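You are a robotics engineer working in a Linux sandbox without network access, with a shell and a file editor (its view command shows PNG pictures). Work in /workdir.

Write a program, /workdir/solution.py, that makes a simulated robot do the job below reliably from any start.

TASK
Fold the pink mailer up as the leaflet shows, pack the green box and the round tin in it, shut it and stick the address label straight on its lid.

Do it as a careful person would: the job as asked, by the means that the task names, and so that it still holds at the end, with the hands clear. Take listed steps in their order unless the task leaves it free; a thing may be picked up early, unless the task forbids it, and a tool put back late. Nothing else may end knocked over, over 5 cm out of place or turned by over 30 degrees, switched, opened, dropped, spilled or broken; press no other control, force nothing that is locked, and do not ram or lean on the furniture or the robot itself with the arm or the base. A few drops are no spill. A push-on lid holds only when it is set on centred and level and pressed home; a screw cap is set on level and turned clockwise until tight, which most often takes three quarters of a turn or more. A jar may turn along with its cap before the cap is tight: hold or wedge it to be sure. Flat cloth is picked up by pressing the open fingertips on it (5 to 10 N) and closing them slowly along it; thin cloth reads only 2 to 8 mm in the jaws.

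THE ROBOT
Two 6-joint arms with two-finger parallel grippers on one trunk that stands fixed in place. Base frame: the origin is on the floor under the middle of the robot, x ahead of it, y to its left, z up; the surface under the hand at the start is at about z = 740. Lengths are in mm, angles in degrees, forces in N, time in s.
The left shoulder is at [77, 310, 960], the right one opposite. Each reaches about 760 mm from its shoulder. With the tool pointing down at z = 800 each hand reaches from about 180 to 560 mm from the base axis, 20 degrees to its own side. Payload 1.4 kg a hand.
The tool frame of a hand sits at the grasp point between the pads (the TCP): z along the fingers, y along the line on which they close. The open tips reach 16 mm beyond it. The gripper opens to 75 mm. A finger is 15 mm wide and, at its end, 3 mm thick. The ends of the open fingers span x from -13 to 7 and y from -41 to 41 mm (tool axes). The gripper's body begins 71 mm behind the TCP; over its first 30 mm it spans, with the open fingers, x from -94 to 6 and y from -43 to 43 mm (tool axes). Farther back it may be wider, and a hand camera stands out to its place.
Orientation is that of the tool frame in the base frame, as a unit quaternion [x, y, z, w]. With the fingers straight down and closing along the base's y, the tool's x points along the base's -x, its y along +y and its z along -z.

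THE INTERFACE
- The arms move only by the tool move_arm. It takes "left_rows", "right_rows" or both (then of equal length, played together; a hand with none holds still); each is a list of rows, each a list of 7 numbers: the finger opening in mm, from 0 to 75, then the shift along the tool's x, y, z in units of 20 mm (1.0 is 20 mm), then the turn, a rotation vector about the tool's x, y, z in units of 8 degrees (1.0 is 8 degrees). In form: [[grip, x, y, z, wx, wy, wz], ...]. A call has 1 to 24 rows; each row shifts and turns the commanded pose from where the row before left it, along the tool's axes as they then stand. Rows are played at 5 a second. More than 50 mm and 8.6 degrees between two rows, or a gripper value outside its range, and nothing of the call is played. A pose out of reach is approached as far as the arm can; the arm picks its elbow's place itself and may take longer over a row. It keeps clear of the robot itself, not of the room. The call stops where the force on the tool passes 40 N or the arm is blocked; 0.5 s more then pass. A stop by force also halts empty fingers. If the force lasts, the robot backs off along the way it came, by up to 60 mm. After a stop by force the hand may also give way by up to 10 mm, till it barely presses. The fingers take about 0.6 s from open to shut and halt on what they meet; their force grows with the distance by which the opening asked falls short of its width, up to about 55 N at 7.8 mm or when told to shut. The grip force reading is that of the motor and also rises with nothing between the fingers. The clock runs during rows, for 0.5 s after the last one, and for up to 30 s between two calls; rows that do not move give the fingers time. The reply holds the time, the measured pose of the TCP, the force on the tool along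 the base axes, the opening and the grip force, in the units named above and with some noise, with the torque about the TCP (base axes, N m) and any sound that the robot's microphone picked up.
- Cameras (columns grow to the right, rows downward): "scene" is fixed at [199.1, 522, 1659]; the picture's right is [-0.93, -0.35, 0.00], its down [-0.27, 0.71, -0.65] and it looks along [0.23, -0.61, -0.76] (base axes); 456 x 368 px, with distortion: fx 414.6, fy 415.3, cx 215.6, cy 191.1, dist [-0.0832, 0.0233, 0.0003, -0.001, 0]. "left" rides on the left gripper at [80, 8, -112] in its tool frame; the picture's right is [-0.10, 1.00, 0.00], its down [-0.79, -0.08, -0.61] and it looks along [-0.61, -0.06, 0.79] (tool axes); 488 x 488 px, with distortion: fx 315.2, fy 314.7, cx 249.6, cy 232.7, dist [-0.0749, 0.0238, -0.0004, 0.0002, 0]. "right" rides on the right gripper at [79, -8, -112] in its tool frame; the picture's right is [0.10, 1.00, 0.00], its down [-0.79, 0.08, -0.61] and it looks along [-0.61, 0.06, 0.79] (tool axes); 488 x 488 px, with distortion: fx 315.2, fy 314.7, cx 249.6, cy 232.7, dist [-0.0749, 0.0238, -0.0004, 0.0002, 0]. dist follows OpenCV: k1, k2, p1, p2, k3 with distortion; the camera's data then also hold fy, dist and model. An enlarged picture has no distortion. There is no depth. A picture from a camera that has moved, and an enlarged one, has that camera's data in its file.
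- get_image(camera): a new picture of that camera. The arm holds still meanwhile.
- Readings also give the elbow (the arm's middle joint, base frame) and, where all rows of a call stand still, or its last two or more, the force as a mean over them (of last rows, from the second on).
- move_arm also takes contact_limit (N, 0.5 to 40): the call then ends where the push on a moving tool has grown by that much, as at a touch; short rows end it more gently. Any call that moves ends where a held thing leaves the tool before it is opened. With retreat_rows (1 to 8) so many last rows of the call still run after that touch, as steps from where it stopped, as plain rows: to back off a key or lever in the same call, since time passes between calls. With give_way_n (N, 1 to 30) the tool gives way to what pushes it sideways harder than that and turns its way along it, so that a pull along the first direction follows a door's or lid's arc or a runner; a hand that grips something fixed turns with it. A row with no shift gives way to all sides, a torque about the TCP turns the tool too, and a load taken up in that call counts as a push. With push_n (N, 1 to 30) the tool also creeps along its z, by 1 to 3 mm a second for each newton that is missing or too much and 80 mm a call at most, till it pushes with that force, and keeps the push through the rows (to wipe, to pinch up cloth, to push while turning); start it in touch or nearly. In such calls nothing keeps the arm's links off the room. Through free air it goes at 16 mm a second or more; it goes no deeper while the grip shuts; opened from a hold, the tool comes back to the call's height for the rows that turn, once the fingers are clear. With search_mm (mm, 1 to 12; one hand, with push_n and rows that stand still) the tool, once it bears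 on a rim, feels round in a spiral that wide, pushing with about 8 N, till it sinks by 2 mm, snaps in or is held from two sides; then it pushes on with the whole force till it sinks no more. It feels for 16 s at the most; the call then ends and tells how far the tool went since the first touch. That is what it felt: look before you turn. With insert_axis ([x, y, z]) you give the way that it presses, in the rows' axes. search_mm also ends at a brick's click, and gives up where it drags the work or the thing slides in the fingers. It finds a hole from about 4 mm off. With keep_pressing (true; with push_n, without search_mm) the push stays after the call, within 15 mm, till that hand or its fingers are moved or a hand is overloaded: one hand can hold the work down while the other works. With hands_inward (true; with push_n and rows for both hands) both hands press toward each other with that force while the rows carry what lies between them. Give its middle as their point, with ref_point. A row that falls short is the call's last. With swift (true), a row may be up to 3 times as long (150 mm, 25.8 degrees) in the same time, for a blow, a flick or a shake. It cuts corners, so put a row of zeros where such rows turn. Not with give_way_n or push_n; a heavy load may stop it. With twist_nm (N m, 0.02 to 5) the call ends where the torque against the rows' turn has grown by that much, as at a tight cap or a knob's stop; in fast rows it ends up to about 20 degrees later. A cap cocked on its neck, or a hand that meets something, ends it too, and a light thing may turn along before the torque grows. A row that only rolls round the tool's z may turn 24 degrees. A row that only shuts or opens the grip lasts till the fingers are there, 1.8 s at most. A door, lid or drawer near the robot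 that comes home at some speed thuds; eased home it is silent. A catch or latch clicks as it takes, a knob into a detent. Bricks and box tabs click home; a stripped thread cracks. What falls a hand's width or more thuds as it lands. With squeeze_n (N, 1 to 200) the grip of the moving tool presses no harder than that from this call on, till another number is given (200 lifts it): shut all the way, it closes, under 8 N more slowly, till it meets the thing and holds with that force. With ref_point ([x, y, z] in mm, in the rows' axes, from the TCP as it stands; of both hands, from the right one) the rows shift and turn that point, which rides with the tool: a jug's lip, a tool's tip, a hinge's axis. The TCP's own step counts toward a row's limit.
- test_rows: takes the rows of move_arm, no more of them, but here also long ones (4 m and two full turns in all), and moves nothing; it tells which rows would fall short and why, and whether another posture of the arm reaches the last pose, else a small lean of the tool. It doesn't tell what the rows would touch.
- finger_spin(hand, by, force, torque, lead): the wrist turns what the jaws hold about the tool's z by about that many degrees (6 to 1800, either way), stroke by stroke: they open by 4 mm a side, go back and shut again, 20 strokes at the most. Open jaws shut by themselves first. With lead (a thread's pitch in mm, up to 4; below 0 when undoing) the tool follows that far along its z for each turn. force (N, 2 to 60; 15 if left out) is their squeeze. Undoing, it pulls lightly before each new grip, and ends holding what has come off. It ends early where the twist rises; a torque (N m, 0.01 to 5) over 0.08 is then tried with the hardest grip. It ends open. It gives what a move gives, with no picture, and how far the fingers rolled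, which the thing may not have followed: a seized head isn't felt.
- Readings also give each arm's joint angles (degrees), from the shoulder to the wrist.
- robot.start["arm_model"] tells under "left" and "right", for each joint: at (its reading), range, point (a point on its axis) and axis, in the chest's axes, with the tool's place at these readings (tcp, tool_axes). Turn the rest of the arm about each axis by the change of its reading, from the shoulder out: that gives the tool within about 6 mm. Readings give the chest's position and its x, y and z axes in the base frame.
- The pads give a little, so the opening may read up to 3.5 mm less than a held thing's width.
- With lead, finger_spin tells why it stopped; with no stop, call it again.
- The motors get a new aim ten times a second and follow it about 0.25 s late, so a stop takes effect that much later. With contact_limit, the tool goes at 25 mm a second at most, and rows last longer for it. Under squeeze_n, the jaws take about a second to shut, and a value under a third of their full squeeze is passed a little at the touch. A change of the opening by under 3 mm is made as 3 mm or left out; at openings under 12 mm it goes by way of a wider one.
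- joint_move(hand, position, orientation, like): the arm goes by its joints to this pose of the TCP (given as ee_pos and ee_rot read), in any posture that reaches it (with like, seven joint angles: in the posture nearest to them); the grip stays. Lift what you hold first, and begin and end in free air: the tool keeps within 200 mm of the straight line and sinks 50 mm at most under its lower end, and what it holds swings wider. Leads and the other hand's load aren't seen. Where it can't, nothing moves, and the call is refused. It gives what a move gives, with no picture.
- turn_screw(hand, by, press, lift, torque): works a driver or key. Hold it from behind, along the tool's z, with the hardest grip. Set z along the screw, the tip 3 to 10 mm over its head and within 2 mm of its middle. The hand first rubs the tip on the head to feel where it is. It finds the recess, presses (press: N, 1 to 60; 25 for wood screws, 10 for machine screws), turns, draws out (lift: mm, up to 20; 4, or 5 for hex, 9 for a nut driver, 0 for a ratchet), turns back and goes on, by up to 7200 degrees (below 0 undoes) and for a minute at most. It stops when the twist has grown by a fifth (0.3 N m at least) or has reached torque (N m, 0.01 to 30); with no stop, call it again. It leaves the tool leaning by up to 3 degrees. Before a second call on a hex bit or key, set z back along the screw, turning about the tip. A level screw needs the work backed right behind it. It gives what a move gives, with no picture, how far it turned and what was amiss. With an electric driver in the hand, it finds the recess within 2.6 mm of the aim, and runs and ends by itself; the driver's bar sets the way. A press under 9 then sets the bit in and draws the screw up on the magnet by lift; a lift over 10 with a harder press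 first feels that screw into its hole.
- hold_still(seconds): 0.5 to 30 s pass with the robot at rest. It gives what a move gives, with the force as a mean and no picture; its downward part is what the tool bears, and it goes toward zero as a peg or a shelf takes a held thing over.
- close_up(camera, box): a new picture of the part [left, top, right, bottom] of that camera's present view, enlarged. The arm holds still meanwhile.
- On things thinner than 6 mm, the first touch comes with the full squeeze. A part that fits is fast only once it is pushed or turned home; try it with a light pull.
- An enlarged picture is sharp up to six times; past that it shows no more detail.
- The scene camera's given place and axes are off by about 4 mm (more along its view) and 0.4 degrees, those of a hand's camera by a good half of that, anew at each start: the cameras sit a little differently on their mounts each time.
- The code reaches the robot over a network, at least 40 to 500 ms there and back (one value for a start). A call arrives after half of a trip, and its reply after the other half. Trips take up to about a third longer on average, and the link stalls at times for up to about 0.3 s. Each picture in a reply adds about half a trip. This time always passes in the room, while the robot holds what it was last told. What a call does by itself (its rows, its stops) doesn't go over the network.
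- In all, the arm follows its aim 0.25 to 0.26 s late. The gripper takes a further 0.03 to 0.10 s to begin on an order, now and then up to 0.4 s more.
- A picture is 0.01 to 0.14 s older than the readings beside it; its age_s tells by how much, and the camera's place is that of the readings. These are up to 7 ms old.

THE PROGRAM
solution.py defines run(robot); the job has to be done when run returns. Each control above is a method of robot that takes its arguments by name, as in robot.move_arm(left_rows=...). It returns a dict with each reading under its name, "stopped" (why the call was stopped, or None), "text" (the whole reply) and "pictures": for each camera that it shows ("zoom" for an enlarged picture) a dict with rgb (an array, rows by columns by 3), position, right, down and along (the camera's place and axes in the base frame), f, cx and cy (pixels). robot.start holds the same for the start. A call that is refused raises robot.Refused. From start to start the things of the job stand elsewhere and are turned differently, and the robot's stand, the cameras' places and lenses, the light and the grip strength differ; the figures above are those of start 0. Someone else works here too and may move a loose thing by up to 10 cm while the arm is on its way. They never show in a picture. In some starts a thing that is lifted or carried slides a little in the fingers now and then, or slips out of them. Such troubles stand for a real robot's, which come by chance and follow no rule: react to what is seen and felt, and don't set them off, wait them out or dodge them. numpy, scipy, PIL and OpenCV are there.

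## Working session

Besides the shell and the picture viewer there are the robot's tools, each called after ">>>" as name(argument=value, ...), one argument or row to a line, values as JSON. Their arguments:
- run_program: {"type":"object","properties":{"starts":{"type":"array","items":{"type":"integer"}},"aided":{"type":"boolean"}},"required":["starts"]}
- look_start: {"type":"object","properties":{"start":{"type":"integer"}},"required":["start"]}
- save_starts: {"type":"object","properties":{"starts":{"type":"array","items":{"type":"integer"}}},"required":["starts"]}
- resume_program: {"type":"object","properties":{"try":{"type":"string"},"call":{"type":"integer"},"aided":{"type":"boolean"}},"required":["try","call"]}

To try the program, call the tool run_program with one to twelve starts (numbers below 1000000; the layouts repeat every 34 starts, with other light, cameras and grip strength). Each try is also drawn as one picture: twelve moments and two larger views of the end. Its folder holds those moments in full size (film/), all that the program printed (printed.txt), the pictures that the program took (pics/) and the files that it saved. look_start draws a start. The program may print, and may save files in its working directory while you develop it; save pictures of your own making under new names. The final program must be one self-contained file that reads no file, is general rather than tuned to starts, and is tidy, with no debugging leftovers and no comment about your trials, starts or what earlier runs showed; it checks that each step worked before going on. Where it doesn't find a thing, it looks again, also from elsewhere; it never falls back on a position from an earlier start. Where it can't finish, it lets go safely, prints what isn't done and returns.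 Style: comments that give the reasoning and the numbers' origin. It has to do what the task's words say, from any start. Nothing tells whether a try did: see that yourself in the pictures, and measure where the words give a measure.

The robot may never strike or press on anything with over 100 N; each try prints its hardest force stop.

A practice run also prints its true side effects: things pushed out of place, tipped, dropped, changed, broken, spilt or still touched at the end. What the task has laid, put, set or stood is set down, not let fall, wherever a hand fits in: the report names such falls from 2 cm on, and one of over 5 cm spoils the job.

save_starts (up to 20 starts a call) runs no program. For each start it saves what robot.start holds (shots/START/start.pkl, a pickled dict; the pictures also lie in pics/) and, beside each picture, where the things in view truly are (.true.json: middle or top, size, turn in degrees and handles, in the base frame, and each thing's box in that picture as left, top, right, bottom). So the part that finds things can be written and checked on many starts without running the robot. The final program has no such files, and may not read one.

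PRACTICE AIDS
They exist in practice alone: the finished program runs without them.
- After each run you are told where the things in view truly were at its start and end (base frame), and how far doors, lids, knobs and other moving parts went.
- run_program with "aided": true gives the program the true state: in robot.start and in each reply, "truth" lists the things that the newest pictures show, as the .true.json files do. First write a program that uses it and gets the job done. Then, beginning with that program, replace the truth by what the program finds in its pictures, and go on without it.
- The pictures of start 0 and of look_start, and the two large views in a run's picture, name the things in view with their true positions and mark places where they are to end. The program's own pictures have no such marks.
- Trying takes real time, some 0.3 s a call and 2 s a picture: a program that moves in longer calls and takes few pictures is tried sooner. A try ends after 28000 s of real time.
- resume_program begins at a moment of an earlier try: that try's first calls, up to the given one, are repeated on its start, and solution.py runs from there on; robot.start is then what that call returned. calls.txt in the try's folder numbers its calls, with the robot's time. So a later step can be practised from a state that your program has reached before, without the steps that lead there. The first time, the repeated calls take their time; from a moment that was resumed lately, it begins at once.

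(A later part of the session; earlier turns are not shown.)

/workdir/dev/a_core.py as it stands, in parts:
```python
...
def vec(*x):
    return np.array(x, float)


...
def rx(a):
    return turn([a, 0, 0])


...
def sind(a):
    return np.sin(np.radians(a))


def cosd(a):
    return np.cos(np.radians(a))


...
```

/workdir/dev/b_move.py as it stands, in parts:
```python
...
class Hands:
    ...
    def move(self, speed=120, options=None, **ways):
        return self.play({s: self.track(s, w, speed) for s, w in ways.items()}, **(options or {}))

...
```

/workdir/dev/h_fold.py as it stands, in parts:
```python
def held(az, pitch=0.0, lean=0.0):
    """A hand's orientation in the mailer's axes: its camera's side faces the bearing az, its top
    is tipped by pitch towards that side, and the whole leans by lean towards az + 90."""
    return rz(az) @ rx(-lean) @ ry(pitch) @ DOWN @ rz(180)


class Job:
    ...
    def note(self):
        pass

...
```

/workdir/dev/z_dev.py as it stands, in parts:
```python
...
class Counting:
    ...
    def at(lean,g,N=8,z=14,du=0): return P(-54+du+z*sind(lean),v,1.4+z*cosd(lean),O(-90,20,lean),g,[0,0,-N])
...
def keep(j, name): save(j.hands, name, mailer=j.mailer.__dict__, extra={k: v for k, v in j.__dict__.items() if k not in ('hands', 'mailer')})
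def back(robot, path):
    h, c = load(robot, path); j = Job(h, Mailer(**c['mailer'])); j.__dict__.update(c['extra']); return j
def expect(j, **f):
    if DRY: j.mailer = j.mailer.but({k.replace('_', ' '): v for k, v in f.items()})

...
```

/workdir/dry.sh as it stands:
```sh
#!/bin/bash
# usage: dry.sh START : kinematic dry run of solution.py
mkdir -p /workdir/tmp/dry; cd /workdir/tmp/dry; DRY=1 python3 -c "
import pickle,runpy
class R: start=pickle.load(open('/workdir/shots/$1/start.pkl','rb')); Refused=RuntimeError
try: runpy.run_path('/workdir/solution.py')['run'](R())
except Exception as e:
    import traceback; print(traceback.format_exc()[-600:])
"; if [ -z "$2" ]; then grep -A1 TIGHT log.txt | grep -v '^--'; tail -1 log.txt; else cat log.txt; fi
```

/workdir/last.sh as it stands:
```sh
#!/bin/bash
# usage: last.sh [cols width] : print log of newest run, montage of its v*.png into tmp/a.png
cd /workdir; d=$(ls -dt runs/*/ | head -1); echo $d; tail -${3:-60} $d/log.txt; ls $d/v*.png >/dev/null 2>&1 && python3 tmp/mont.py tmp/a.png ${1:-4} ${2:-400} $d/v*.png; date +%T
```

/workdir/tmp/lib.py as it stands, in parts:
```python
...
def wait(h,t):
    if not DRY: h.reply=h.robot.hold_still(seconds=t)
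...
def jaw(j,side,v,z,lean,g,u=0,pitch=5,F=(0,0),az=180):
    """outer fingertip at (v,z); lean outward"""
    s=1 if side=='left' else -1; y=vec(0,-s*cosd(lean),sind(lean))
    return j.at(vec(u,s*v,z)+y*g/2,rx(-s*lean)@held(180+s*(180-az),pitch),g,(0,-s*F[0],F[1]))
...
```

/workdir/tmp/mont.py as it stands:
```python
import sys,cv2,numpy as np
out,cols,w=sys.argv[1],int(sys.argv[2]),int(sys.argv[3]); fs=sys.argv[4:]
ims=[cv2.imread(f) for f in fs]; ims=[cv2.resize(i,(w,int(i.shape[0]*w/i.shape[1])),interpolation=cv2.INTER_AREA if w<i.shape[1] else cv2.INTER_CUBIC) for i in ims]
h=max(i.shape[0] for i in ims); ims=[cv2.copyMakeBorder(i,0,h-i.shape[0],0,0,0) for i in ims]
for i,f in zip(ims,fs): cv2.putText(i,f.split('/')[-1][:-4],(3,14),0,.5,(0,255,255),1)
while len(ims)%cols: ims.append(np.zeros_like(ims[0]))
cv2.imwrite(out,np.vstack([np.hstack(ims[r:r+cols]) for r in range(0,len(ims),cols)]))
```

```bash
cd /workdir && ./last.sh 5 320 200 | cut -c1-150
```

```text
runs/043_start5/
#116 231.6 L at [ -3.3 122.5 110. ] d [-0.1  1.9 -1.7] r [0.2 1.5 0.1] F [ 1.8 -0.8 -2.4] w 60.1 g 0.1 
#117 233.6 L at [-54.7  58.4  25. ] d [1.4 0.4 3.7] r [-0.2  1.2  0.1] F [-2.1  3.7  3.2] w 29.6 g 0.1 
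#118 235.4 L at [-55.5  57.9  24.5] d [-0.8 -0.1  3.1] r [-0.2  0.9  0.2] F [-1.1  2.   4.1] w 2.2 g 51.0 
#119   >> M[316.0, -36.0, 742.0] 0.0 tilt 0 Lfe=-1 F=89 Rfe=11 Lt=1 Rt=1 Ri=1 Rbe=86 Lbe=4
#120 237.9 R at [ -61.7 -122.8   16.5] d [0.5 1.7 1.3] r [ 0.2 -0.4  0.3] F [ 1.  -1.7  3.3] 
#121   >> M[316.0, -36.0, 742.0] 0.0 tilt 0 Rfe=11 Lfe=-1 F=89 Rt=1 Ri=1 Lt=1 Rbe=86 Lbe=4
    NEAR L left front ear:-2 
#122 239.6 R at [ -35.3 -112.    17.6] d [-3.3  4.4  1.7] r [0.7 0.1 1. ] F [-5.6 -0.8  0.9] 
cmd 45
#123   >> M[316.0, -35.0, 742.0] 1.0 tilt 0 Rfe=56 Lfe=-1 Rt=1 F=89 Ri=1 Rbe=86 Lt=1 Lbe=4
    NEAR L left front ear:-1 
#124 241.0 R at [-19.6 -87.   18.7] d [-3.3  4.4  2.3] r [0.8 0.3 0.9] F [-2.  -2.   0.9] 
cmd 90
#125   >> M[316.0, -35.0, 742.0] 1.0 tilt 0 Rfe=105 Lfe=-1 Rt=1 F=89 Rbe=86 Ri=1 Lt=1 Lbe=4
    NEAR L left front ear:-1 
#126 242.7 R at [-34.7 -55.1  17.2] d [-7.4  2.4  1.2] r [0.6 1.4 1. ] F [ 1.6 -0.9  1.5] 
cmd 145
#127   >> M[316.0, -35.0, 742.0] 1.0 tilt 0 Rfe=160 Lfe=-1 F=89 Rbe=86 Rt=1 Lt=1 B=62 Ri=1 Lbe=4
    NEAR L left front ear:-2 
#129 254.8 R at [ -20.3 -140.    99.7] d [-0.3  0.  -0.3] r [ 0.  -0.3  0.2] F [ 0.5 -0.3 -2.1] 
#130   >> M[316.0, -35.0, 741.0] 1.0 tilt 0 Lfe=-1 F=89 Lt=1 Rfe=96 Rt=1 Ri=1 Rbe=86 Lbe=4
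SAVED s0 call 130
#131 258.5 R at [ -24.1 -168.7  100.5] d [0.9 3.3 0.5] r [-0.1 -0.6  0.7] F [-0.4 -1.5  1.1] w 75.0 g 0.1 
#132 259.9 R at [ -21.7 -175.9   12.4] d [3.3 1.4 1.6] r [-0.1 -0.7  0.2] F [0.2 1.9 3.4] w 75.0 g 0.2 
#133 262.1 R at [ -21.5 -171.6    0.3] d [3.5 0.7 1.5] r [-0.  -0.6  0.5] F [ 1.5 -5.7  4. ] w 75.0 g 0.0 
#134 263.8 R at [ -22.4 -173.1   -0.6] d [ 2.6 -0.7  0.6] r [-0.3 -0.5  0.2] F [ 0.2 -5.7 18.1] w 75.0 g 0.0 
#135 269.6 R at [ -22.1 -176.8    0.1] d [ 2.9 -4.5  1.3] r [-1.3 -0.6  0.2] F [-0.2 -5.8 16.1] w 65.8 g 5.4 
#136 272.2 R at [ -20.2 -172.    16.4] d [ 4.8 -6.3 -2.1] r [-1.5 -1.3  0.6] F [-0.5 -6.1 13.2] w 62.0 g 4.9 
#137   >> M[316.0, -35.0, 742.0] 1.0 tilt 0 Ri=21 Lfe=-1 Rt=15 F=89 Rfe=96 Lt=1 Rbe=92 Lbe=4
    NEAR L left front ear:-1 
#138 276.3 R at [ -24.3 -179.1   57.6] d [ 0.7 -1.7 -2.4] r [-0.9 -0.1  0.6] F [-0.3  0.4 -1. ] w 75.0 g 0.1 
#139   >> M[316.0, -35.0, 741.0] 1.0 tilt 0 Lfe=-1 F=89 Ri=4 Rt=2 Lt=1 Rfe=96 Rbe=86 Lbe=4
caught True
SAVED s1 call 139
    TIGHT label 1
#140 278.7 R at [ -13.2 -220.2    5.3] d [ 1.8 -0.2  1.3] r [-0.3 -0.2  0.4] F [-2.1  1.2  2.7] 
#141   >> M[316.0, -35.0, 741.0] 1.0 tilt 0 Lfe=-1 Ri=4 F=89 Rt=2 Lt=1 Lbe=4 B=62 Rfe=96
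    NEAR L left front ear:-2 
    TIGHT label 3
#142 281.5 R at [  12.8 -183.8   23.9] d [ 27.8 -43.8 -16.1] r [-11.6  -6.2  -1.7] F [  0.8 -21.3   7.2] 
#143   >> M[321.0, -17.0, 741.0] 5.0 tilt 0 Lfe=-1 Ri=18 F=90 Rt=8 Lt=1 Lbe=4 Rfe=96 B=63
    NEAR L left front ear:-1 
#144 283.3 R at [ -9.1 -85.7  63.7] d [5.9 7.3 7.7] r [ 1.6 -1.5  0.5] F [-0.4 -0.6  1.5] 
#145   >> M[318.0, -17.0, 742.0] 4.0 tilt 0 Lfe=-1 Rfe=96 F=90 Rbe=86 Ri=45 Lt=1 Lbe=4
    NEAR L left front ear:-1 
SAVED s2 call 145
#146 285.2 R at [  1.3 -61.7  73.2] d [ 1.3 10.8  4.3] r [ 2.6 -0.6  1.3] F [ 4.3 -0.5 -3.1] w 44.9 g 0.0 
#147   >> M[317.0, -17.0, 742.0] 3.0 tilt 0 Lfe=-1 Rfe=96 F=90 Rbe=86 Lt=1 Ri=45 Lbe=4
    NEAR L left front ear:-1 
#148 286.6 R at [  2.7 -55.6  49.8] d [ 2.7 13.2  1.9] r [ 2.8 -1.   0.9] F [-0.8 -1.5  1.8] w 44.9 g 0.1 
#149   >> M[317.0, -18.0, 742.0] 3.0 tilt 0 Lfe=-1 Rfe=96 Rbe=86 F=90 Lt=1 Ri=45 B=63
    NEAR L left front ear:-1 
#150 288.0 R at [  0.3 -66.6  28.5] d [ 0.3  5.4 -3.5] r [ 1.  -0.3  0.4] F [-2.7 -3.2  0.3] w 38.0 g 0.0 
#151   >> M[317.0, -18.0, 742.0] 3.0 tilt 0 Rfe=96 Lfe=-1 Rbe=86 F=90 Ri=45 Lt=1 B=63
    NEAR L left front ear:-1 
#152 289.4 R at [ -0.3 -78.2  18.4] d [-0.3  2.8 -1.6] r [-0.2  0.1  0.4] F [ 0.8 -0.2  0.4] w 17.9 g 0.0 
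#153   >> M[317.0, -18.0, 742.0] 3.0 tilt 0 Rfe=88 Lfe=-1 Rbe=86 F=90 Ri=45 Lt=1 B=63 Lbe=4
    NEAR L left front ear:-1 
SAVED s3 call 153
#154 290.9 R at [  0.3 -75.8  16. ] d [ 0.3  9.2 -2. ] r [ 1.  -0.3 -0.1] F [-0.2  3.2  1.2] w 2.1 g 50.9 
#155   >> M[317.0, -22.0, 741.0] 3.0 tilt 0 Rfe=86 Lfe=-1 Rbe=84 F=90 Ri=45 Lt=1 B=63 Lbe=4
    NEAR L left front ear:-1 
    NEAR R right back ear:-0 
SAVED s4 call 155
#156 293.1 R at [ -1.7 -82.7  87.2] d [-1.7  2.3 -2.8] r [-0.   0.   0.4] F [ 0.2  0.6 -1.8] w 40.3 g 0.1 
#157   >> M[317.0, -22.0, 742.0] 3.0 tilt 0 Lfe=-1 F=90 Rfe=86 Rbe=84 Lt=1 Ri=45 Lbe=4
15:02:36
```

View /workdir/tmp/a.png

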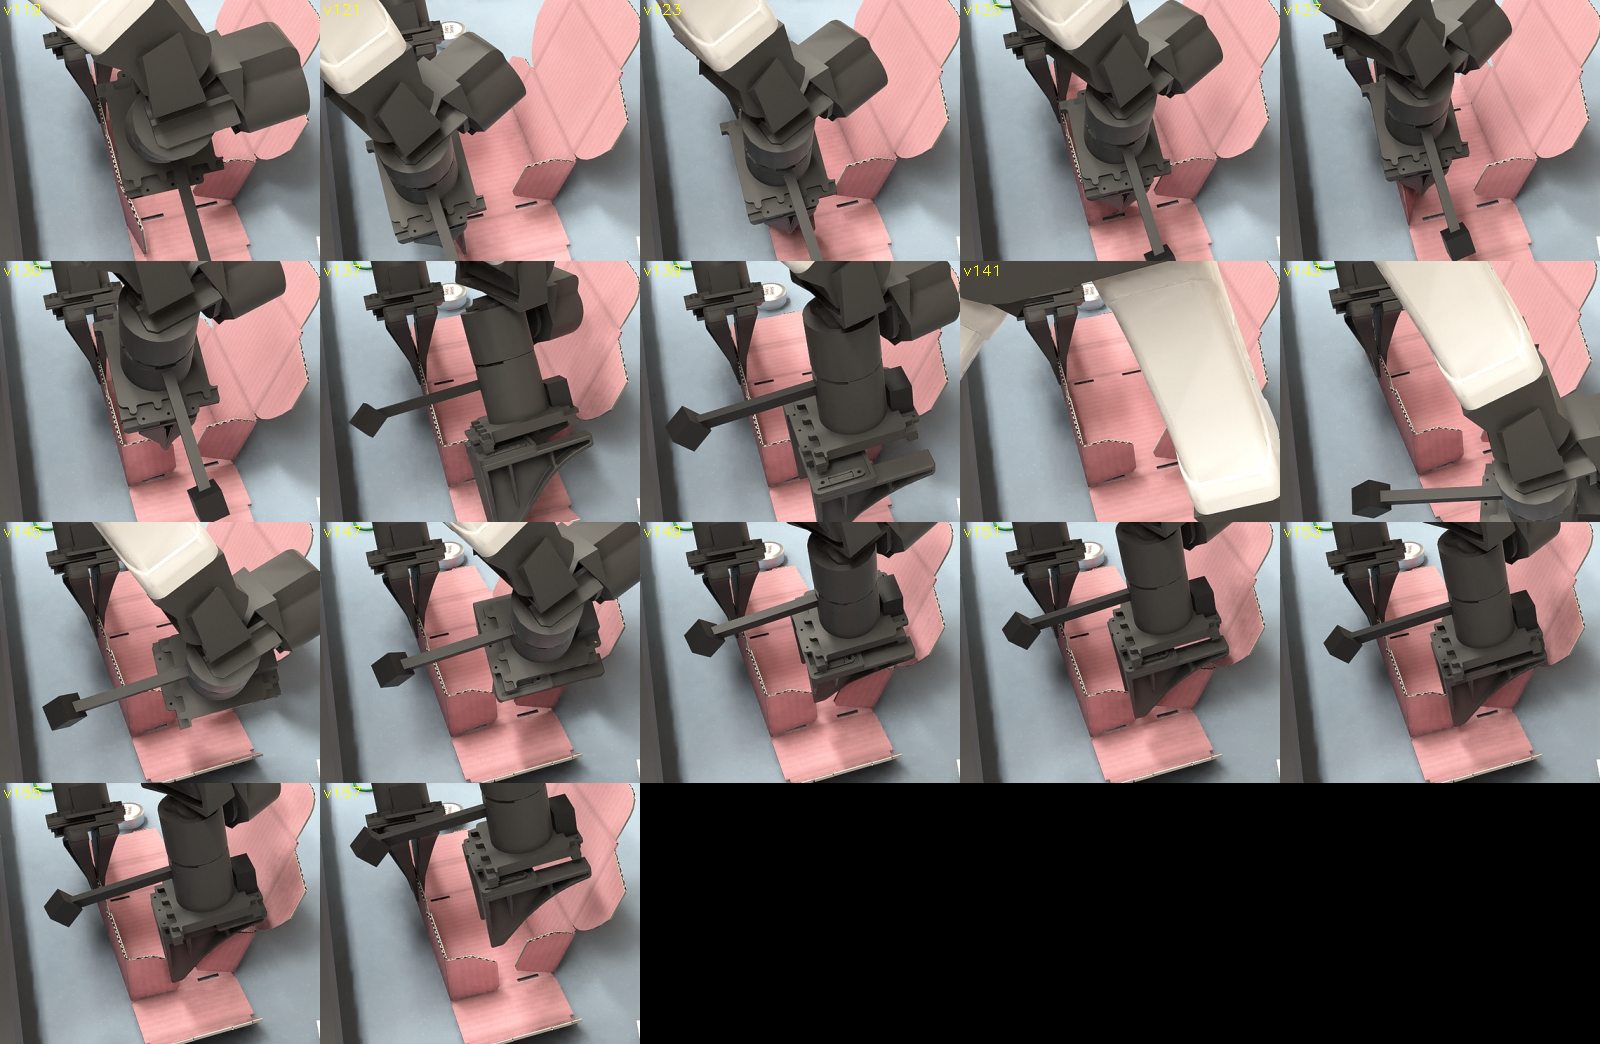

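```bash
cd /workdir && cat >> tmp/lib.py <<'E'
def oninner(j,side,o,ti,g,r=30,u=-15,pitch=4,F=(0,0),out=0,off=0,t=0):
    s=1 if side=='left' else -1; d=lambda a: vec(0,s*cosd(a),sind(a)); al=o+ti
    p=vec(u,s*88.3,1.4)+58*d(o)+6.8*d(o+t)+(r+out)*d(al)+off*d(al+90)
    return j.at(p,rx(-s*(90-al))@held(180,pitch),g,(0,-s*F[0],F[1]))
E
cat tmp/lib.py - <<'E' | ./mk.sh
def run(robot):
    j=back(robot,'043_start5/s4'); h=j.hands
    h.move(right=[j.at((0,-85,18),grip=40)]*3+[j.at((0,-85,90))]); j.look()
    I=lambda *a,**k: oninner(j,'right',*a,**k)
    h.move(right=[j.at((-15,-170,110),held(180,4),36),I(0,55,36,out=45,off=-7),I(0,55,36,off=-7)]); j.note()
    h.move(right=[I(0,55,20,off=-3),I(0,55,0),I(0,55,0)]+[I(o,np.interp(o,[0,30,90],[55,50,22]),0,F=(2*sind(o),2*cosd(o))) for o in range(10,91,10)],speed=80); j.note(right_outer=90,right_inner=22)
    wait(h,5)
    h.move(right=[I(o,35,0) for o in (75,60,50)]+[I(50,35,30)]*2+[I(50,35,30,out=45)],speed=100); expect(j,right_outer=50,right_inner=35); j.look(); keep(j,'s0')
    S=lambda v,z,lean,g,f=(0,0): jaw(j,'right',v,z,lean,g,F=f,u=-8)
    h.move(right=[S(195,110,25,50),S(190,48,38,50),S(135,42,38,50,(1,0))]); j.note()
    h.move(right=[S(112,42,38,50,(2,0)),S(91,46,36,50,(3,0))],speed=60); j.note(right_outer=88,right_inner=68); keep(j,'s1')
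    h.move(right=[S(91,42,15,46,(2,-2))],speed=40); j.note(right_top=50,right_inner=50)
    h.move(right=[S(91,32,0,38,(0,-3))],speed=40); j.note(right_top=68,right_inner=68); keep(j,'s2')
    h.move(right=[S(91,24,0,26,(0,-3)),S(90,20,0,18,(0,-2))],speed=40); j.note(right_top=85,right_inner=85); keep(j,'s3')
    h.move(right=[S(90,18,0,10,(0,-2))]+[j.at((-8,-85,18),grip=0,push=(0,0,-3))]*2,speed=40); j.note(); keep(j,'s4')
    h.move(right=[j.at((-8,-85,18),grip=40)]*2+[j.at((-8,-85,90))]); j.look(); keep(j,'s5')
E
./dry.sh 5
```

```text
    TIGHT label 10
#157 r [ -15. -176.   22.] q [ -1.  24. 137.  14.  59.  -2.]
SAVED s5 call 166
```

```bash
cd /workdir && ls && cat mk.sh dry.sh last.sh && wc -l dev/*.py tmp/lib.py && cat dev/exp.py
```

```text
__pycache__
dev
dry.sh
last.sh
mk.sh
pics
runs
shots
solution.py
start0
tmp
#!/bin/bash
# usage: mk.sh  (experiment text on stdin)
cd /workdir; cat > dev/exp.py; cat dev/[a-y]_*.py dev/z_dev.py dev/exp.py > solution.py; python3 -m py_compile solution.py
#!/bin/bash
# usage: dry.sh START : kinematic dry run of solution.py
mkdir -p /workdir/tmp/dry; cd /workdir/tmp/dry; DRY=1 python3 -c "
import pickle,runpy
class R: start=pickle.load(open('/workdir/shots/$1/start.pkl','rb')); Refused=RuntimeError
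try: runpy.run_path('/workdir/solution.py')['run'](R())
except Exception as e:
    import traceback; print(traceback.format_exc()[-600:])
"; if [ -z "$2" ]; then grep -A1 TIGHT log.txt | grep -v '^--'; tail -1 log.txt; else cat log.txt; fi
#!/bin/bash
# usage: last.sh [cols width] : print log of newest run, montage of its v*.png into tmp/a.png
cd /workdir; d=$(ls -dt runs/*/ | head -1); echo $d; tail -${3:-60} $d/log.txt; ls $d/v*.png >/dev/null 2>&1 && python3 tmp/mont.py tmp/a.png ${1:-4} ${2:-400} $d/v*.png; date +%T
  135 dev/a_core.py
  108 dev/b_move.py
   37 dev/base0.py
   52 dev/c_shape.py
   78 dev/d_model.py
   64 dev/exp.py
   88 dev/h_fold.py
   28 dev/kin0.py
   24 dev/vis0.py
  213 dev/z_dev.py
   48 tmp/lib.py
  875 total
def w_(a): return vec(cosd(a), 0, sind(a))
def lid(j,B,L,g,v=62,push=(0,0,0),off=0,plane=None,shift=(0,0,0),out=0,M=0):
    R=held(90,45,(L if plane is None else plane)-90); n=vec(sind(L),0,-cosd(L))
    c=vec(54,v,1.4)+58*w_(B); tip=c+62*w_(L)+n*off
    return j.at(tip+shift-out*R[:,2],R,g,push,cross(vec(54,20,0)-tip,push)+vec(0,-M,0))
def wait(h,t):
    if not DRY: h.reply=h.robot.hold_still(seconds=t)
def fr(j,th,s,lean,g,N,v=-35,gap=0,p=35):
    R=held(-90,p,lean); up=vec(sind(lean),0,cosd(lean)); y=vec(cosd(lean),0,-sind(lean))
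    H=vec(-54,v,1.4); w=vec(-cosd(th),0,sind(th)); n=vec(sind(th),0,cosd(th))
    tip=H+57.5*w-1.4*n-s*up if th<90+lean else H+(57.5-s)*w-1.4*n
    d=unit(y+np.clip((n@up)/(n@y),-.8,.8)*up); push=N*d/(d@n)
    return j.at(tip+y*(g/2-gap),R,g,push,cross(-y*g/2,push))
def ear(j,side,wall,e,F,gap=0,r=38,pitch=48,hz=10):
    s=1 if side=='left' else -1; k=1 if wall=='back' else -1; th=j.mailer.folds[wall]
    w=vec(k*cosd(th),0,sind(th)); n=vec(-k*sind(th),0,cosd(th)); v=vec(0,s,0)
    d=v*cosd(e)+n*sind(e); m=-v*sind(e)+n*cosd(e)
    c=vec(54*k,85*s,1.4)+hz*w+r*d
    lean=np.interp(e,[0,70],[5 if k<0 else -5,0])*k*-s
    off=1.4+gap+np.interp(e,[0,45,90],[2.5,5,5])
    return j.at(c-m*off,held(90*s,pitch,lean),0,F*m*[1,1,0])
def carry(j,to,yaw=0,side='right',v=-30):
    h=j.hands; R=held(-90 if side=='right' else 90,15)
    h.move(**{side:[j.at((-58,v,85),R,30),j.at((-57,v,22))]}); h.move(**{side:[j.at((-54,v,22),grip=20)]+[j.at((-54,v,22),grip=0)]*2})
    return lambda: (setattr(j,'mailer',Mailer(vec(*to,740),rz(yaw),j.mailer.folds)), h.move(**{side:[j.at((-54,v,23),R,0)]*3},speed=80), h.move(**{side:[j.at((-54,v,22),R,30),j.at((-57,v,85))]}))
def unhold(j,side):
    h=j.hands; p,R=h.pose(side); h.move(**{side:[At(p+[0,0,3]),At(p-25*R[:,2]+[0,0,10]),At(p-110*R[:,2]+[0,0,20])]})
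def hold(j,side,u=0,v=55,pitch=35,grip=60):
    h=j.hands; s=1 if side=='left' else -1; R=held(90*s,pitch); a,b=j.hold_base(side,u,v*s,pitch=pitch,grip=grip)
    h.move(**{side:[j.at(vec(u,v*s,20)-100*R[:,2],R,grip),j.at((u,v*s,14))]}); h.move(**{side:b},speed=40)
def earg(j,e,g,th=85,r=30,hz=22,F=0,out=0,side='right'):
    s=1 if side=='left' else -1
    Q=ry(th-90); d=vec(sind(e),s*cosd(e),0); m=vec(cosd(e),-s*sind(e),0)
    return j.at(vec(-54,85*s,1.4)+Q@(r*d+[0,0,hz+out]),Q@held(-s*(90+e),18),g,F*Q@m)
def jaw(j,side,v,z,lean,g,u=0,pitch=5,F=(0,0),az=180):
    """outer fingertip at (v,z); lean outward"""
    s=1 if side=='left' else -1; y=vec(0,-s*cosd(lean),sind(lean))
    return j.at(vec(u,s*v,z)+y*g/2,rx(-s*lean)@held(180+s*(180-az),pitch),g,(0,-s*F[0],F[1]))
def onwall(j,side,th=88,g=0,v=58,hz=20,pitch=38,press=0,out=0):
    s=1 if side=='left' else -1; R=ry(th-90)@held(90*s,pitch)
    return j.at(vec(-54,v*s,1.4)+ry(th-90)@[0,0,hz]-out*R[:,2],R,g,(0,0,-press))
def grab(j,side,th=88,**k):
    h=j.hands; h.move(**{side:[onwall(j,side,84,30,out=75,**k),onwall(j,side,84,30,**k)]})
    h.move(**{side:[onwall(j,side,84,20,**k),onwall(j,side,84,0,**k),onwall(j,side,th,0,press=5,**k)]},options=dict(squeeze_n=200))
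def oninner(j,side,o,ti,g,r=30,u=-15,pitch=4,F=(0,0),out=0,off=0,t=0):
    s=1 if side=='left' else -1; d=lambda a: vec(0,s*cosd(a),sind(a)); al=o+ti
    p=vec(u,s*88.3,1.4)+58*d(o)+6.8*d(o+t)+(r+out)*d(al)+off*d(al+90)
    return j.at(p,rx(-s*(90-al))@held(180,pitch),g,(0,-s*F[0],F[1]))
def run(robot):
    j=back(robot,'043_start5/s4'); h=j.hands
    h.move(right=[j.at((0,-85,18),grip=40)]*3+[j.at((0,-85,90))]); j.look()
    I=lambda *a,**k: oninner(j,'right',*a,**k)
    h.move(right=[j.at((-15,-170,110),held(180,4),36),I(0,55,36,out=45,off=-7),I(0,55,36,off=-7)]); j.note()
    h.move(right=[I(0,55,20,off=-3),I(0,55,0),I(0,55,0)]+[I(o,np.interp(o,[0,30,90],[55,50,22]),0,F=(2*sind(o),2*cosd(o))) for o in range(10,91,10)],speed=80); j.note(right_outer=90,right_inner=22)
    wait(h,5)
    h.move(right=[I(o,35,0) for o in (75,60,50)]+[I(50,35,30)]*2+[I(50,35,30,out=45)],speed=100); expect(j,right_outer=50,right_inner=35); j.look(); keep(j,'s0')
    S=lambda v,z,lean,g,f=(0,0): jaw(j,'right',v,z,lean,g,F=f,u=-8)
    h.move(right=[S(195,110,25,50),S(190,48,38,50),S(135,42,38,50,(1,0))]); j.note()
    h.move(right=[S(112,42,38,50,(2,0)),S(91,46,36,50,(3,0))],speed=60); j.note(right_outer=88,right_inner=68); keep(j,'s1')
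    h.move(right=[S(91,42,15,46,(2,-2))],speed=40); j.note(right_top=50,right_inner=50)
    h.move(right=[S(91,32,0,38,(0,-3))],speed=40); j.note(right_top=68,right_inner=68); keep(j,'s2')
    h.move(right=[S(91,24,0,26,(0,-3)),S(90,20,0,18,(0,-2))],speed=40); j.note(right_top=85,right_inner=85); keep(j,'s3')
    h.move(right=[S(90,18,0,10,(0,-2))]+[j.at((-8,-85,18),grip=0,push=(0,0,-3))]*2,speed=40); j.note(); keep(j,'s4')
    h.move(right=[j.at((-8,-85,18),grip=40)]*2+[j.at((-8,-85,90))]); j.look(); keep(j,'s5')
```

```bash
cd /workdir && cat dev/a_core.py dev/b_move.py dev/c_shape.py
```

```text
import cv2
import numpy as np
from scipy.ndimage import map_coordinates
from scipy.optimize import least_squares
from scipy.spatial.transform import Rotation

SIDES = ("left", "right")
UP = np.array([0.0, 0.0, 1.0])
DOWN = np.diag([-1.0, 1.0, -1.0])  # fingers straight down, closing along y
TIP = 16.0  # the fingertips reach this far beyond the TCP


class Failed(Exception):
    """A step that cannot be finished; the text says what is left undone."""


def vec(*x):
    return np.array(x, float)


def unit(v):
    v = np.asarray(v, float)
    return v / np.linalg.norm(v, axis=-1, keepdims=True)


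def cross(a, b):
    a, b = np.asarray(a, float), np.asarray(b, float)
    return a[..., [1, 2, 0]] * b[..., [2, 0, 1]] - a[..., [2, 0, 1]] * b[..., [1, 2, 0]]


def turn(rotvec):
    """Rotation matrix of a rotation vector in degrees."""
    return cv2.Rodrigues(np.radians(np.asarray(rotvec, float)))[0]


def turn_of(R):
    return Rotation.from_matrix(R).as_rotvec(degrees=True)


def rx(a):
    return turn([a, 0, 0])


def ry(a):
    return turn([0, a, 0])


def rz(a):
    return turn([0, 0, a])


def sind(a):
    return np.sin(np.radians(a))


def cosd(a):
    return np.cos(np.radians(a))


def axes(z, x):
    """Tool orientation with the fingers along z and the camera's side as near to x as can be."""
    z = unit(z)
    x = unit(np.asarray(x, float) - np.dot(x, z) * z)
    return np.array([x, cross(z, x), z]).T


def blend(a, b, f):
    """The pose (point, orientation) that lies the share f of the way from a to b."""
    return a[0] + (b[0] - a[0]) * f, a[1] @ turn(turn_of(a[1].T @ b[1]) * f)


class Arm:
    """One arm's kinematics: as the motors read it, and as it truly stands."""

    USED = [0, 1, 3, 4, 5, 6]  # the third of the seven listed joints does not move
    # The errors that calibration finds, with the spread expected of each: joint zeros (degrees),
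    # sag (degrees per N m of gravity), play towards the side that gravity pulls to (degrees),
    # the mount's tilt and shift, and the camera's turn and shift on the gripper.
    SPREAD = np.r_[[1.5] * 3, [3.5] * 3, 0.01, 0.06, 0.1, 0.15, 0.15, 0.01, [0.03] * 3, [0.1] * 3,
                   0.4, 0.5, 0.1, [10.0] * 3, [0.25] * 3, [2.0] * 3]
    USUAL = np.r_[[0.0] * 6, 0.0, 0.03, 0.05, 0.25, 0.2, 0.0, [0.0] * 3, [0.1] * 3,
                  0.0, -0.7, 0.0, [0.0] * 9]

    def __init__(self, start, side):
        model, chest = start["arm_model"][side], np.array(start["chest position"], float)
        self.side = side
        self.at = np.array(model["at"])[self.USED]
        self.range = np.array(model["range"])[self.USED]
        self.points = np.array(model["point"])[self.USED] + chest
        self.axes = unit(np.array(model["axis"])[self.USED])
        self.tcp = np.array(model["tcp"]) + chest
        self.tool = Rotation.from_matrix(np.array(model["tool_axes"]).T).as_matrix()
        self.errors = self.USUAL.copy()

    def chain(self, q):
        """TCP, tool axes, and each joint's point and axis at the joint readings q."""
        R, t, points, dirs = np.eye(3), np.zeros(3), [], []
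        for point, axis, angle in zip(self.points, self.axes, q - self.at):
            points.append(R @ point + t)
            dirs.append(R @ axis)
            R = R @ turn(axis * angle)
            t = points[-1] - R @ point
        return R @ self.tcp + t, R @ self.tool, np.array(points), np.array(dirs)

    def gravity(self, q):
        """Joint torques (N m) of rough link masses; calibration scales them."""
        p, R, P, A = self.chain(q)
        at = np.array([P[0], (P[1] + P[2]) / 2, (P[2] + P[3]) / 2, (P[3] + P[4]) / 2, P[5],
                       p + R @ [-38, 0, -100]])
        weight = 9.81e-3 * vec(0, 1.3, 1.0, 0.45, 0.4, 0.7)
        lever = np.cumsum((at * weight[:, None])[::-1], 0)[::-1] - P * np.cumsum(weight[::-1])[::-1, None]
        return (A * cross(lever, -UP)).sum(1)

    def real(self, q, errors=None, load=None):
        """Like chain, with the calibrated errors."""
        e = self.errors if errors is None else errors
        load = self.gravity(q) if load is None else load
        p, R, P, A = self.chain(q + e[:6] + e[6:12] * load + e[12:18] * np.tanh(load / 0.05))
        Q = turn(e[18:21])
        t = self.points[0] + e[21:24] - Q @ self.points[0]
        return Q @ p + t, Q @ R, P @ Q.T + t, A @ Q.T

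    def solve(self, p, R, q, real=True):
        """Joint readings near q for this TCP pose, and their margin to the stops (< 0: no reach)."""
        for _ in range(40):
            p1, R1, P, A = self.real(q) if real else self.chain(q)
            miss = np.r_[p - p1, 200 * np.radians(turn_of(R @ R1.T))]
            if np.abs(miss).max() < 0.05:
                break
            J = np.vstack([cross(A, p1 - P).T, 200 * A.T])
            step = np.degrees(np.linalg.solve(J.T @ J + 25 * np.eye(6), J.T @ miss))
            q = q + step * min(1.0, 20 / np.abs(step).max())
        if np.abs(miss).max() > 0.5:
            return q, -np.abs(miss).max()
        return q, min((q - self.range[:, 0]).min(), (self.range[:, 1] - q).min())


# Joint stiffness (N m per radian), from the joints' lag under a measured push.
STIFFNESS = vec(80, 80, 80, 10, 10, 10)


def tip_of(p, R):
    return p + TIP * R[:, 2]


class At:
    """A point of a hand's way: the middle between the fingertips, the tool's axes, the opening
    and the force that the fingertips are to exert. Axes and opening stay if left out."""

    def __init__(self, tip, R=None, grip=None, push=(0, 0, 0), twist=(0, 0, 0)):
        self.tip, self.R, self.grip = np.array(tip, float), R, grip
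        self.push, self.twist = np.array(push, float), np.array(twist, float)


class Hands:
    """Moves both hands in true (calibrated) coordinates."""

    def __init__(self, robot):
        self.robot = robot
        self.reply = robot.start
        self.arm = {s: Arm(robot.start, s) for s in SIDES}
        self.aim = {s: self.joints(s) for s in SIDES}  # the joint angles last commanded
        self.goal = {s: At(*self.pose(s), self.width(s)) for s in SIDES}  # what they stand for

    def joints(self, side):
        return np.array(self.reply[side + "_joint angles"])[Arm.USED]

    def pose(self, side):
        p, R = self.arm[side].real(self.joints(side))[:2]
        return tip_of(p, R), R

    def force(self, side):
        return np.array(self.reply[side + "_contact_force"], float)

    def width(self, side):
        return float(self.reply[side + "_width"])

    def anchor(self, side):
        """Rows are steps from the last command, which is unknown at first and after a stop;
        a joint move to where the hand stands makes it known again."""
        q = self.joints(side)
        p, R = self.arm[side].chain(q)[:2]
        self.aim[side], self.goal[side] = q, At(*self.pose(side), self.goal[side].grip)
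        try:
            self.reply = self.robot.joint_move(hand=side, position=p.tolist(),
                                               orientation=Rotation.from_matrix(R).as_quat().tolist(),
                                               like=np.insert(q, 2, 0.0).tolist())
        except self.robot.Refused:  # a stop has set the command to the measured pose anyway
            pass

    def track(self, side, way, speed):
        """One (command, joints at rest, way point) for each row along a list of At."""
        arm, here, out = self.arm[side], self.goal[side], []
        q = self.aim[side]
        for goal in way:
            R = here.R if goal.R is None else goal.R
            grip = here.grip if goal.grip is None else goal.grip
            # A newton moves the command by up to 7 mm, so the push is ramped as well.
            steps = max(np.linalg.norm(goal.tip - here.tip) / (0.2 * speed), 1,
                        np.linalg.norm(turn_of(here.R.T @ R)) / 7, np.linalg.norm(goal.push - here.push) / 2.5)
            n = int(np.ceil(steps - 1e-3))
            for f in np.arange(1, n + 1) / n:
                at = At(*blend((here.tip, here.R), (goal.tip, R), f), here.grip + (grip - here.grip) * f,
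                        here.push + (goal.push - here.push) * f, here.twist + (goal.twist - here.twist) * f)
                q, margin = arm.solve(at.tip - TIP * at.R[:, 2], at.R, q)
                if margin < 0.5:
                    raise Failed(f"the {side} arm cannot reach {np.round(at.tip)} ({np.round(q)})")
                P, A = arm.real(q)[2:]
                lead = np.degrees((cross(A, at.tip - P) @ at.push + A @ at.twist) / 1000 / STIFFNESS)
                out.append((q + lead, q, at))
            here = at
        return out

    def play(self, tracks, **options):
        """Plays the tracks of one or both hands together. Returns why it was stopped, or None."""
        length = max(len(t) for t in tracks.values())
        tracks = {s: t + [t[-1]] * (length - len(t)) for s, t in tracks.items()}
        for first in range(0, length, 24):
            rows = {}
            for side, track in tracks.items():
                p0, R0 = self.arm[side].chain(self.aim[side])[:2]
                rows[side + "_rows"] = []
                for aim, _, at in track[first:first + 24]:
                    p, R = self.arm[side].chain(aim)[:2]
                    rows[side + "_rows"].append([float(at.grip), *(R0.T @ (p - p0) / 20), *(turn_of(R0.T @ R) / 8)])
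                    p0, R0 = p, R
                self.aim[side], self.goal[side] = aim, at
            # Swift rows may be longer, which a push's ramp on top of a full step needs.
            swift = any(np.linalg.norm(r[1:4]) > 2.45 or np.linalg.norm(r[4:]) > 1.06 for t in rows.values() for r in t)
            self.reply = self.robot.move_arm(**rows, **options, **({"swift": True} if swift else {}))
            self.trace(tracks)
            why = self.reply["stopped"] or ("out of reach" if "out of reach" in self.reply["text"] else None)
            if why:
                for side in tracks:
                    self.anchor(side)
                return why
        return None

    def move(self, speed=120, options=None, **ways):
        return self.play({s: self.track(s, w, speed) for s, w in ways.items()}, **(options or {}))

    def trace(self, sides):
        pass


def hand_spheres(opening):
    """The gripper as spheres (x, y, z, radius) in tool axes, from its given size and its outline."""
    out = []
    for z, back, thick in ((12, -7, 3), (4, -14, 4), (-6, -23, 5.5), (-18, -33, 8), (-30, -44, 12),
                           (-43, -58, 17), (-57, -90, 23)):
        r = max(thick / 2, 2.5)
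        for x in np.linspace(6 - r, back + r, int((6 - back) / max(1.6 * r, 9)) + 1):
            out += [(x, s * (opening + thick) / 2, z, r) for s in (-1, 1)]
    out += [(x, y, -77, 11) for x in np.linspace(-84, -4, 5) for y in np.linspace(-33, 33, 4)]
    out += [(-44, 0, z, 30) for z in (-105, -130, -155, -180)] + [(-84, 0, -97, 15)]
    out += [(x, 0, -122, 7) for x in (0, 15, 30, 45, 60)] + [(88, 0, -120, 17)]
    return np.array(out, float)


def arm_spheres(arm, q, opening, real=True):
    """Spheres (x, y, z, radius) of the hand, wrist and forearm in the base frame."""
    p, R, P, A = arm.real(q) if real else arm.chain(q)
    hand = hand_spheres(opening)
    hand[:, :3] = hand[:, :3] @ R.T + p
    wrist = p + R @ [-44, 0, -167]
    out = unit(P[4] - wrist)
    out = A[4] * np.sign(A[4] @ out)
    across = unit(cross(A[2], P[3] - P[2]))
    across *= np.sign(across[2]) or 1
    links = [(*(wrist + out * d), 34) for d in (50, 68)]
    links += [(*((wrist + out * 55) * (1 - f) + (P[3] + out * 25) * f), 26) for f in (0.5, 0.9)]
    links += [(*(P[3] + A[3] * d), 34) for d in (-12, 12)]
    links += [(*(P[2] * (1 - f) + P[3] * f + across * 45 * (1 - f)), 36) for f in np.linspace(0.1, 0.85, 6)]
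    return np.vstack([hand, links])


def sphere_gap(a, b):
    return (np.linalg.norm(a[:, None, :3] - b[None, :, :3], axis=2) - a[:, 3, None] - b[None, :, 3]).min()


def body_gap(spheres):
    """Gap to the robot's own stand: solid for x < 155 and z < 852, as test_rows reports it."""
    d = spheres[:, [0, 2]] - [155, 852]
    return (np.linalg.norm(np.maximum(d, 0), axis=1) + np.minimum(d.max(1), 0) - spheres[:, 3]).min()


class Block:
    """An upright box: middle of its footprint, bearing of its first side, and size from the table up."""

    def __init__(self, centre, yaw, size):
        self.centre, self.yaw, self.size = vec(*centre[:2], TABLE), yaw, np.array(size, float)

    def gap(self, spheres):
        d = np.abs((spheres[:, :3] - self.centre) @ rz(self.yaw)) - self.size * [0.5, 0.5, 1]
        return (np.linalg.norm(np.maximum(d, 0), axis=1) + np.minimum(d.max(1), 0) - spheres[:, 3]).min()
```

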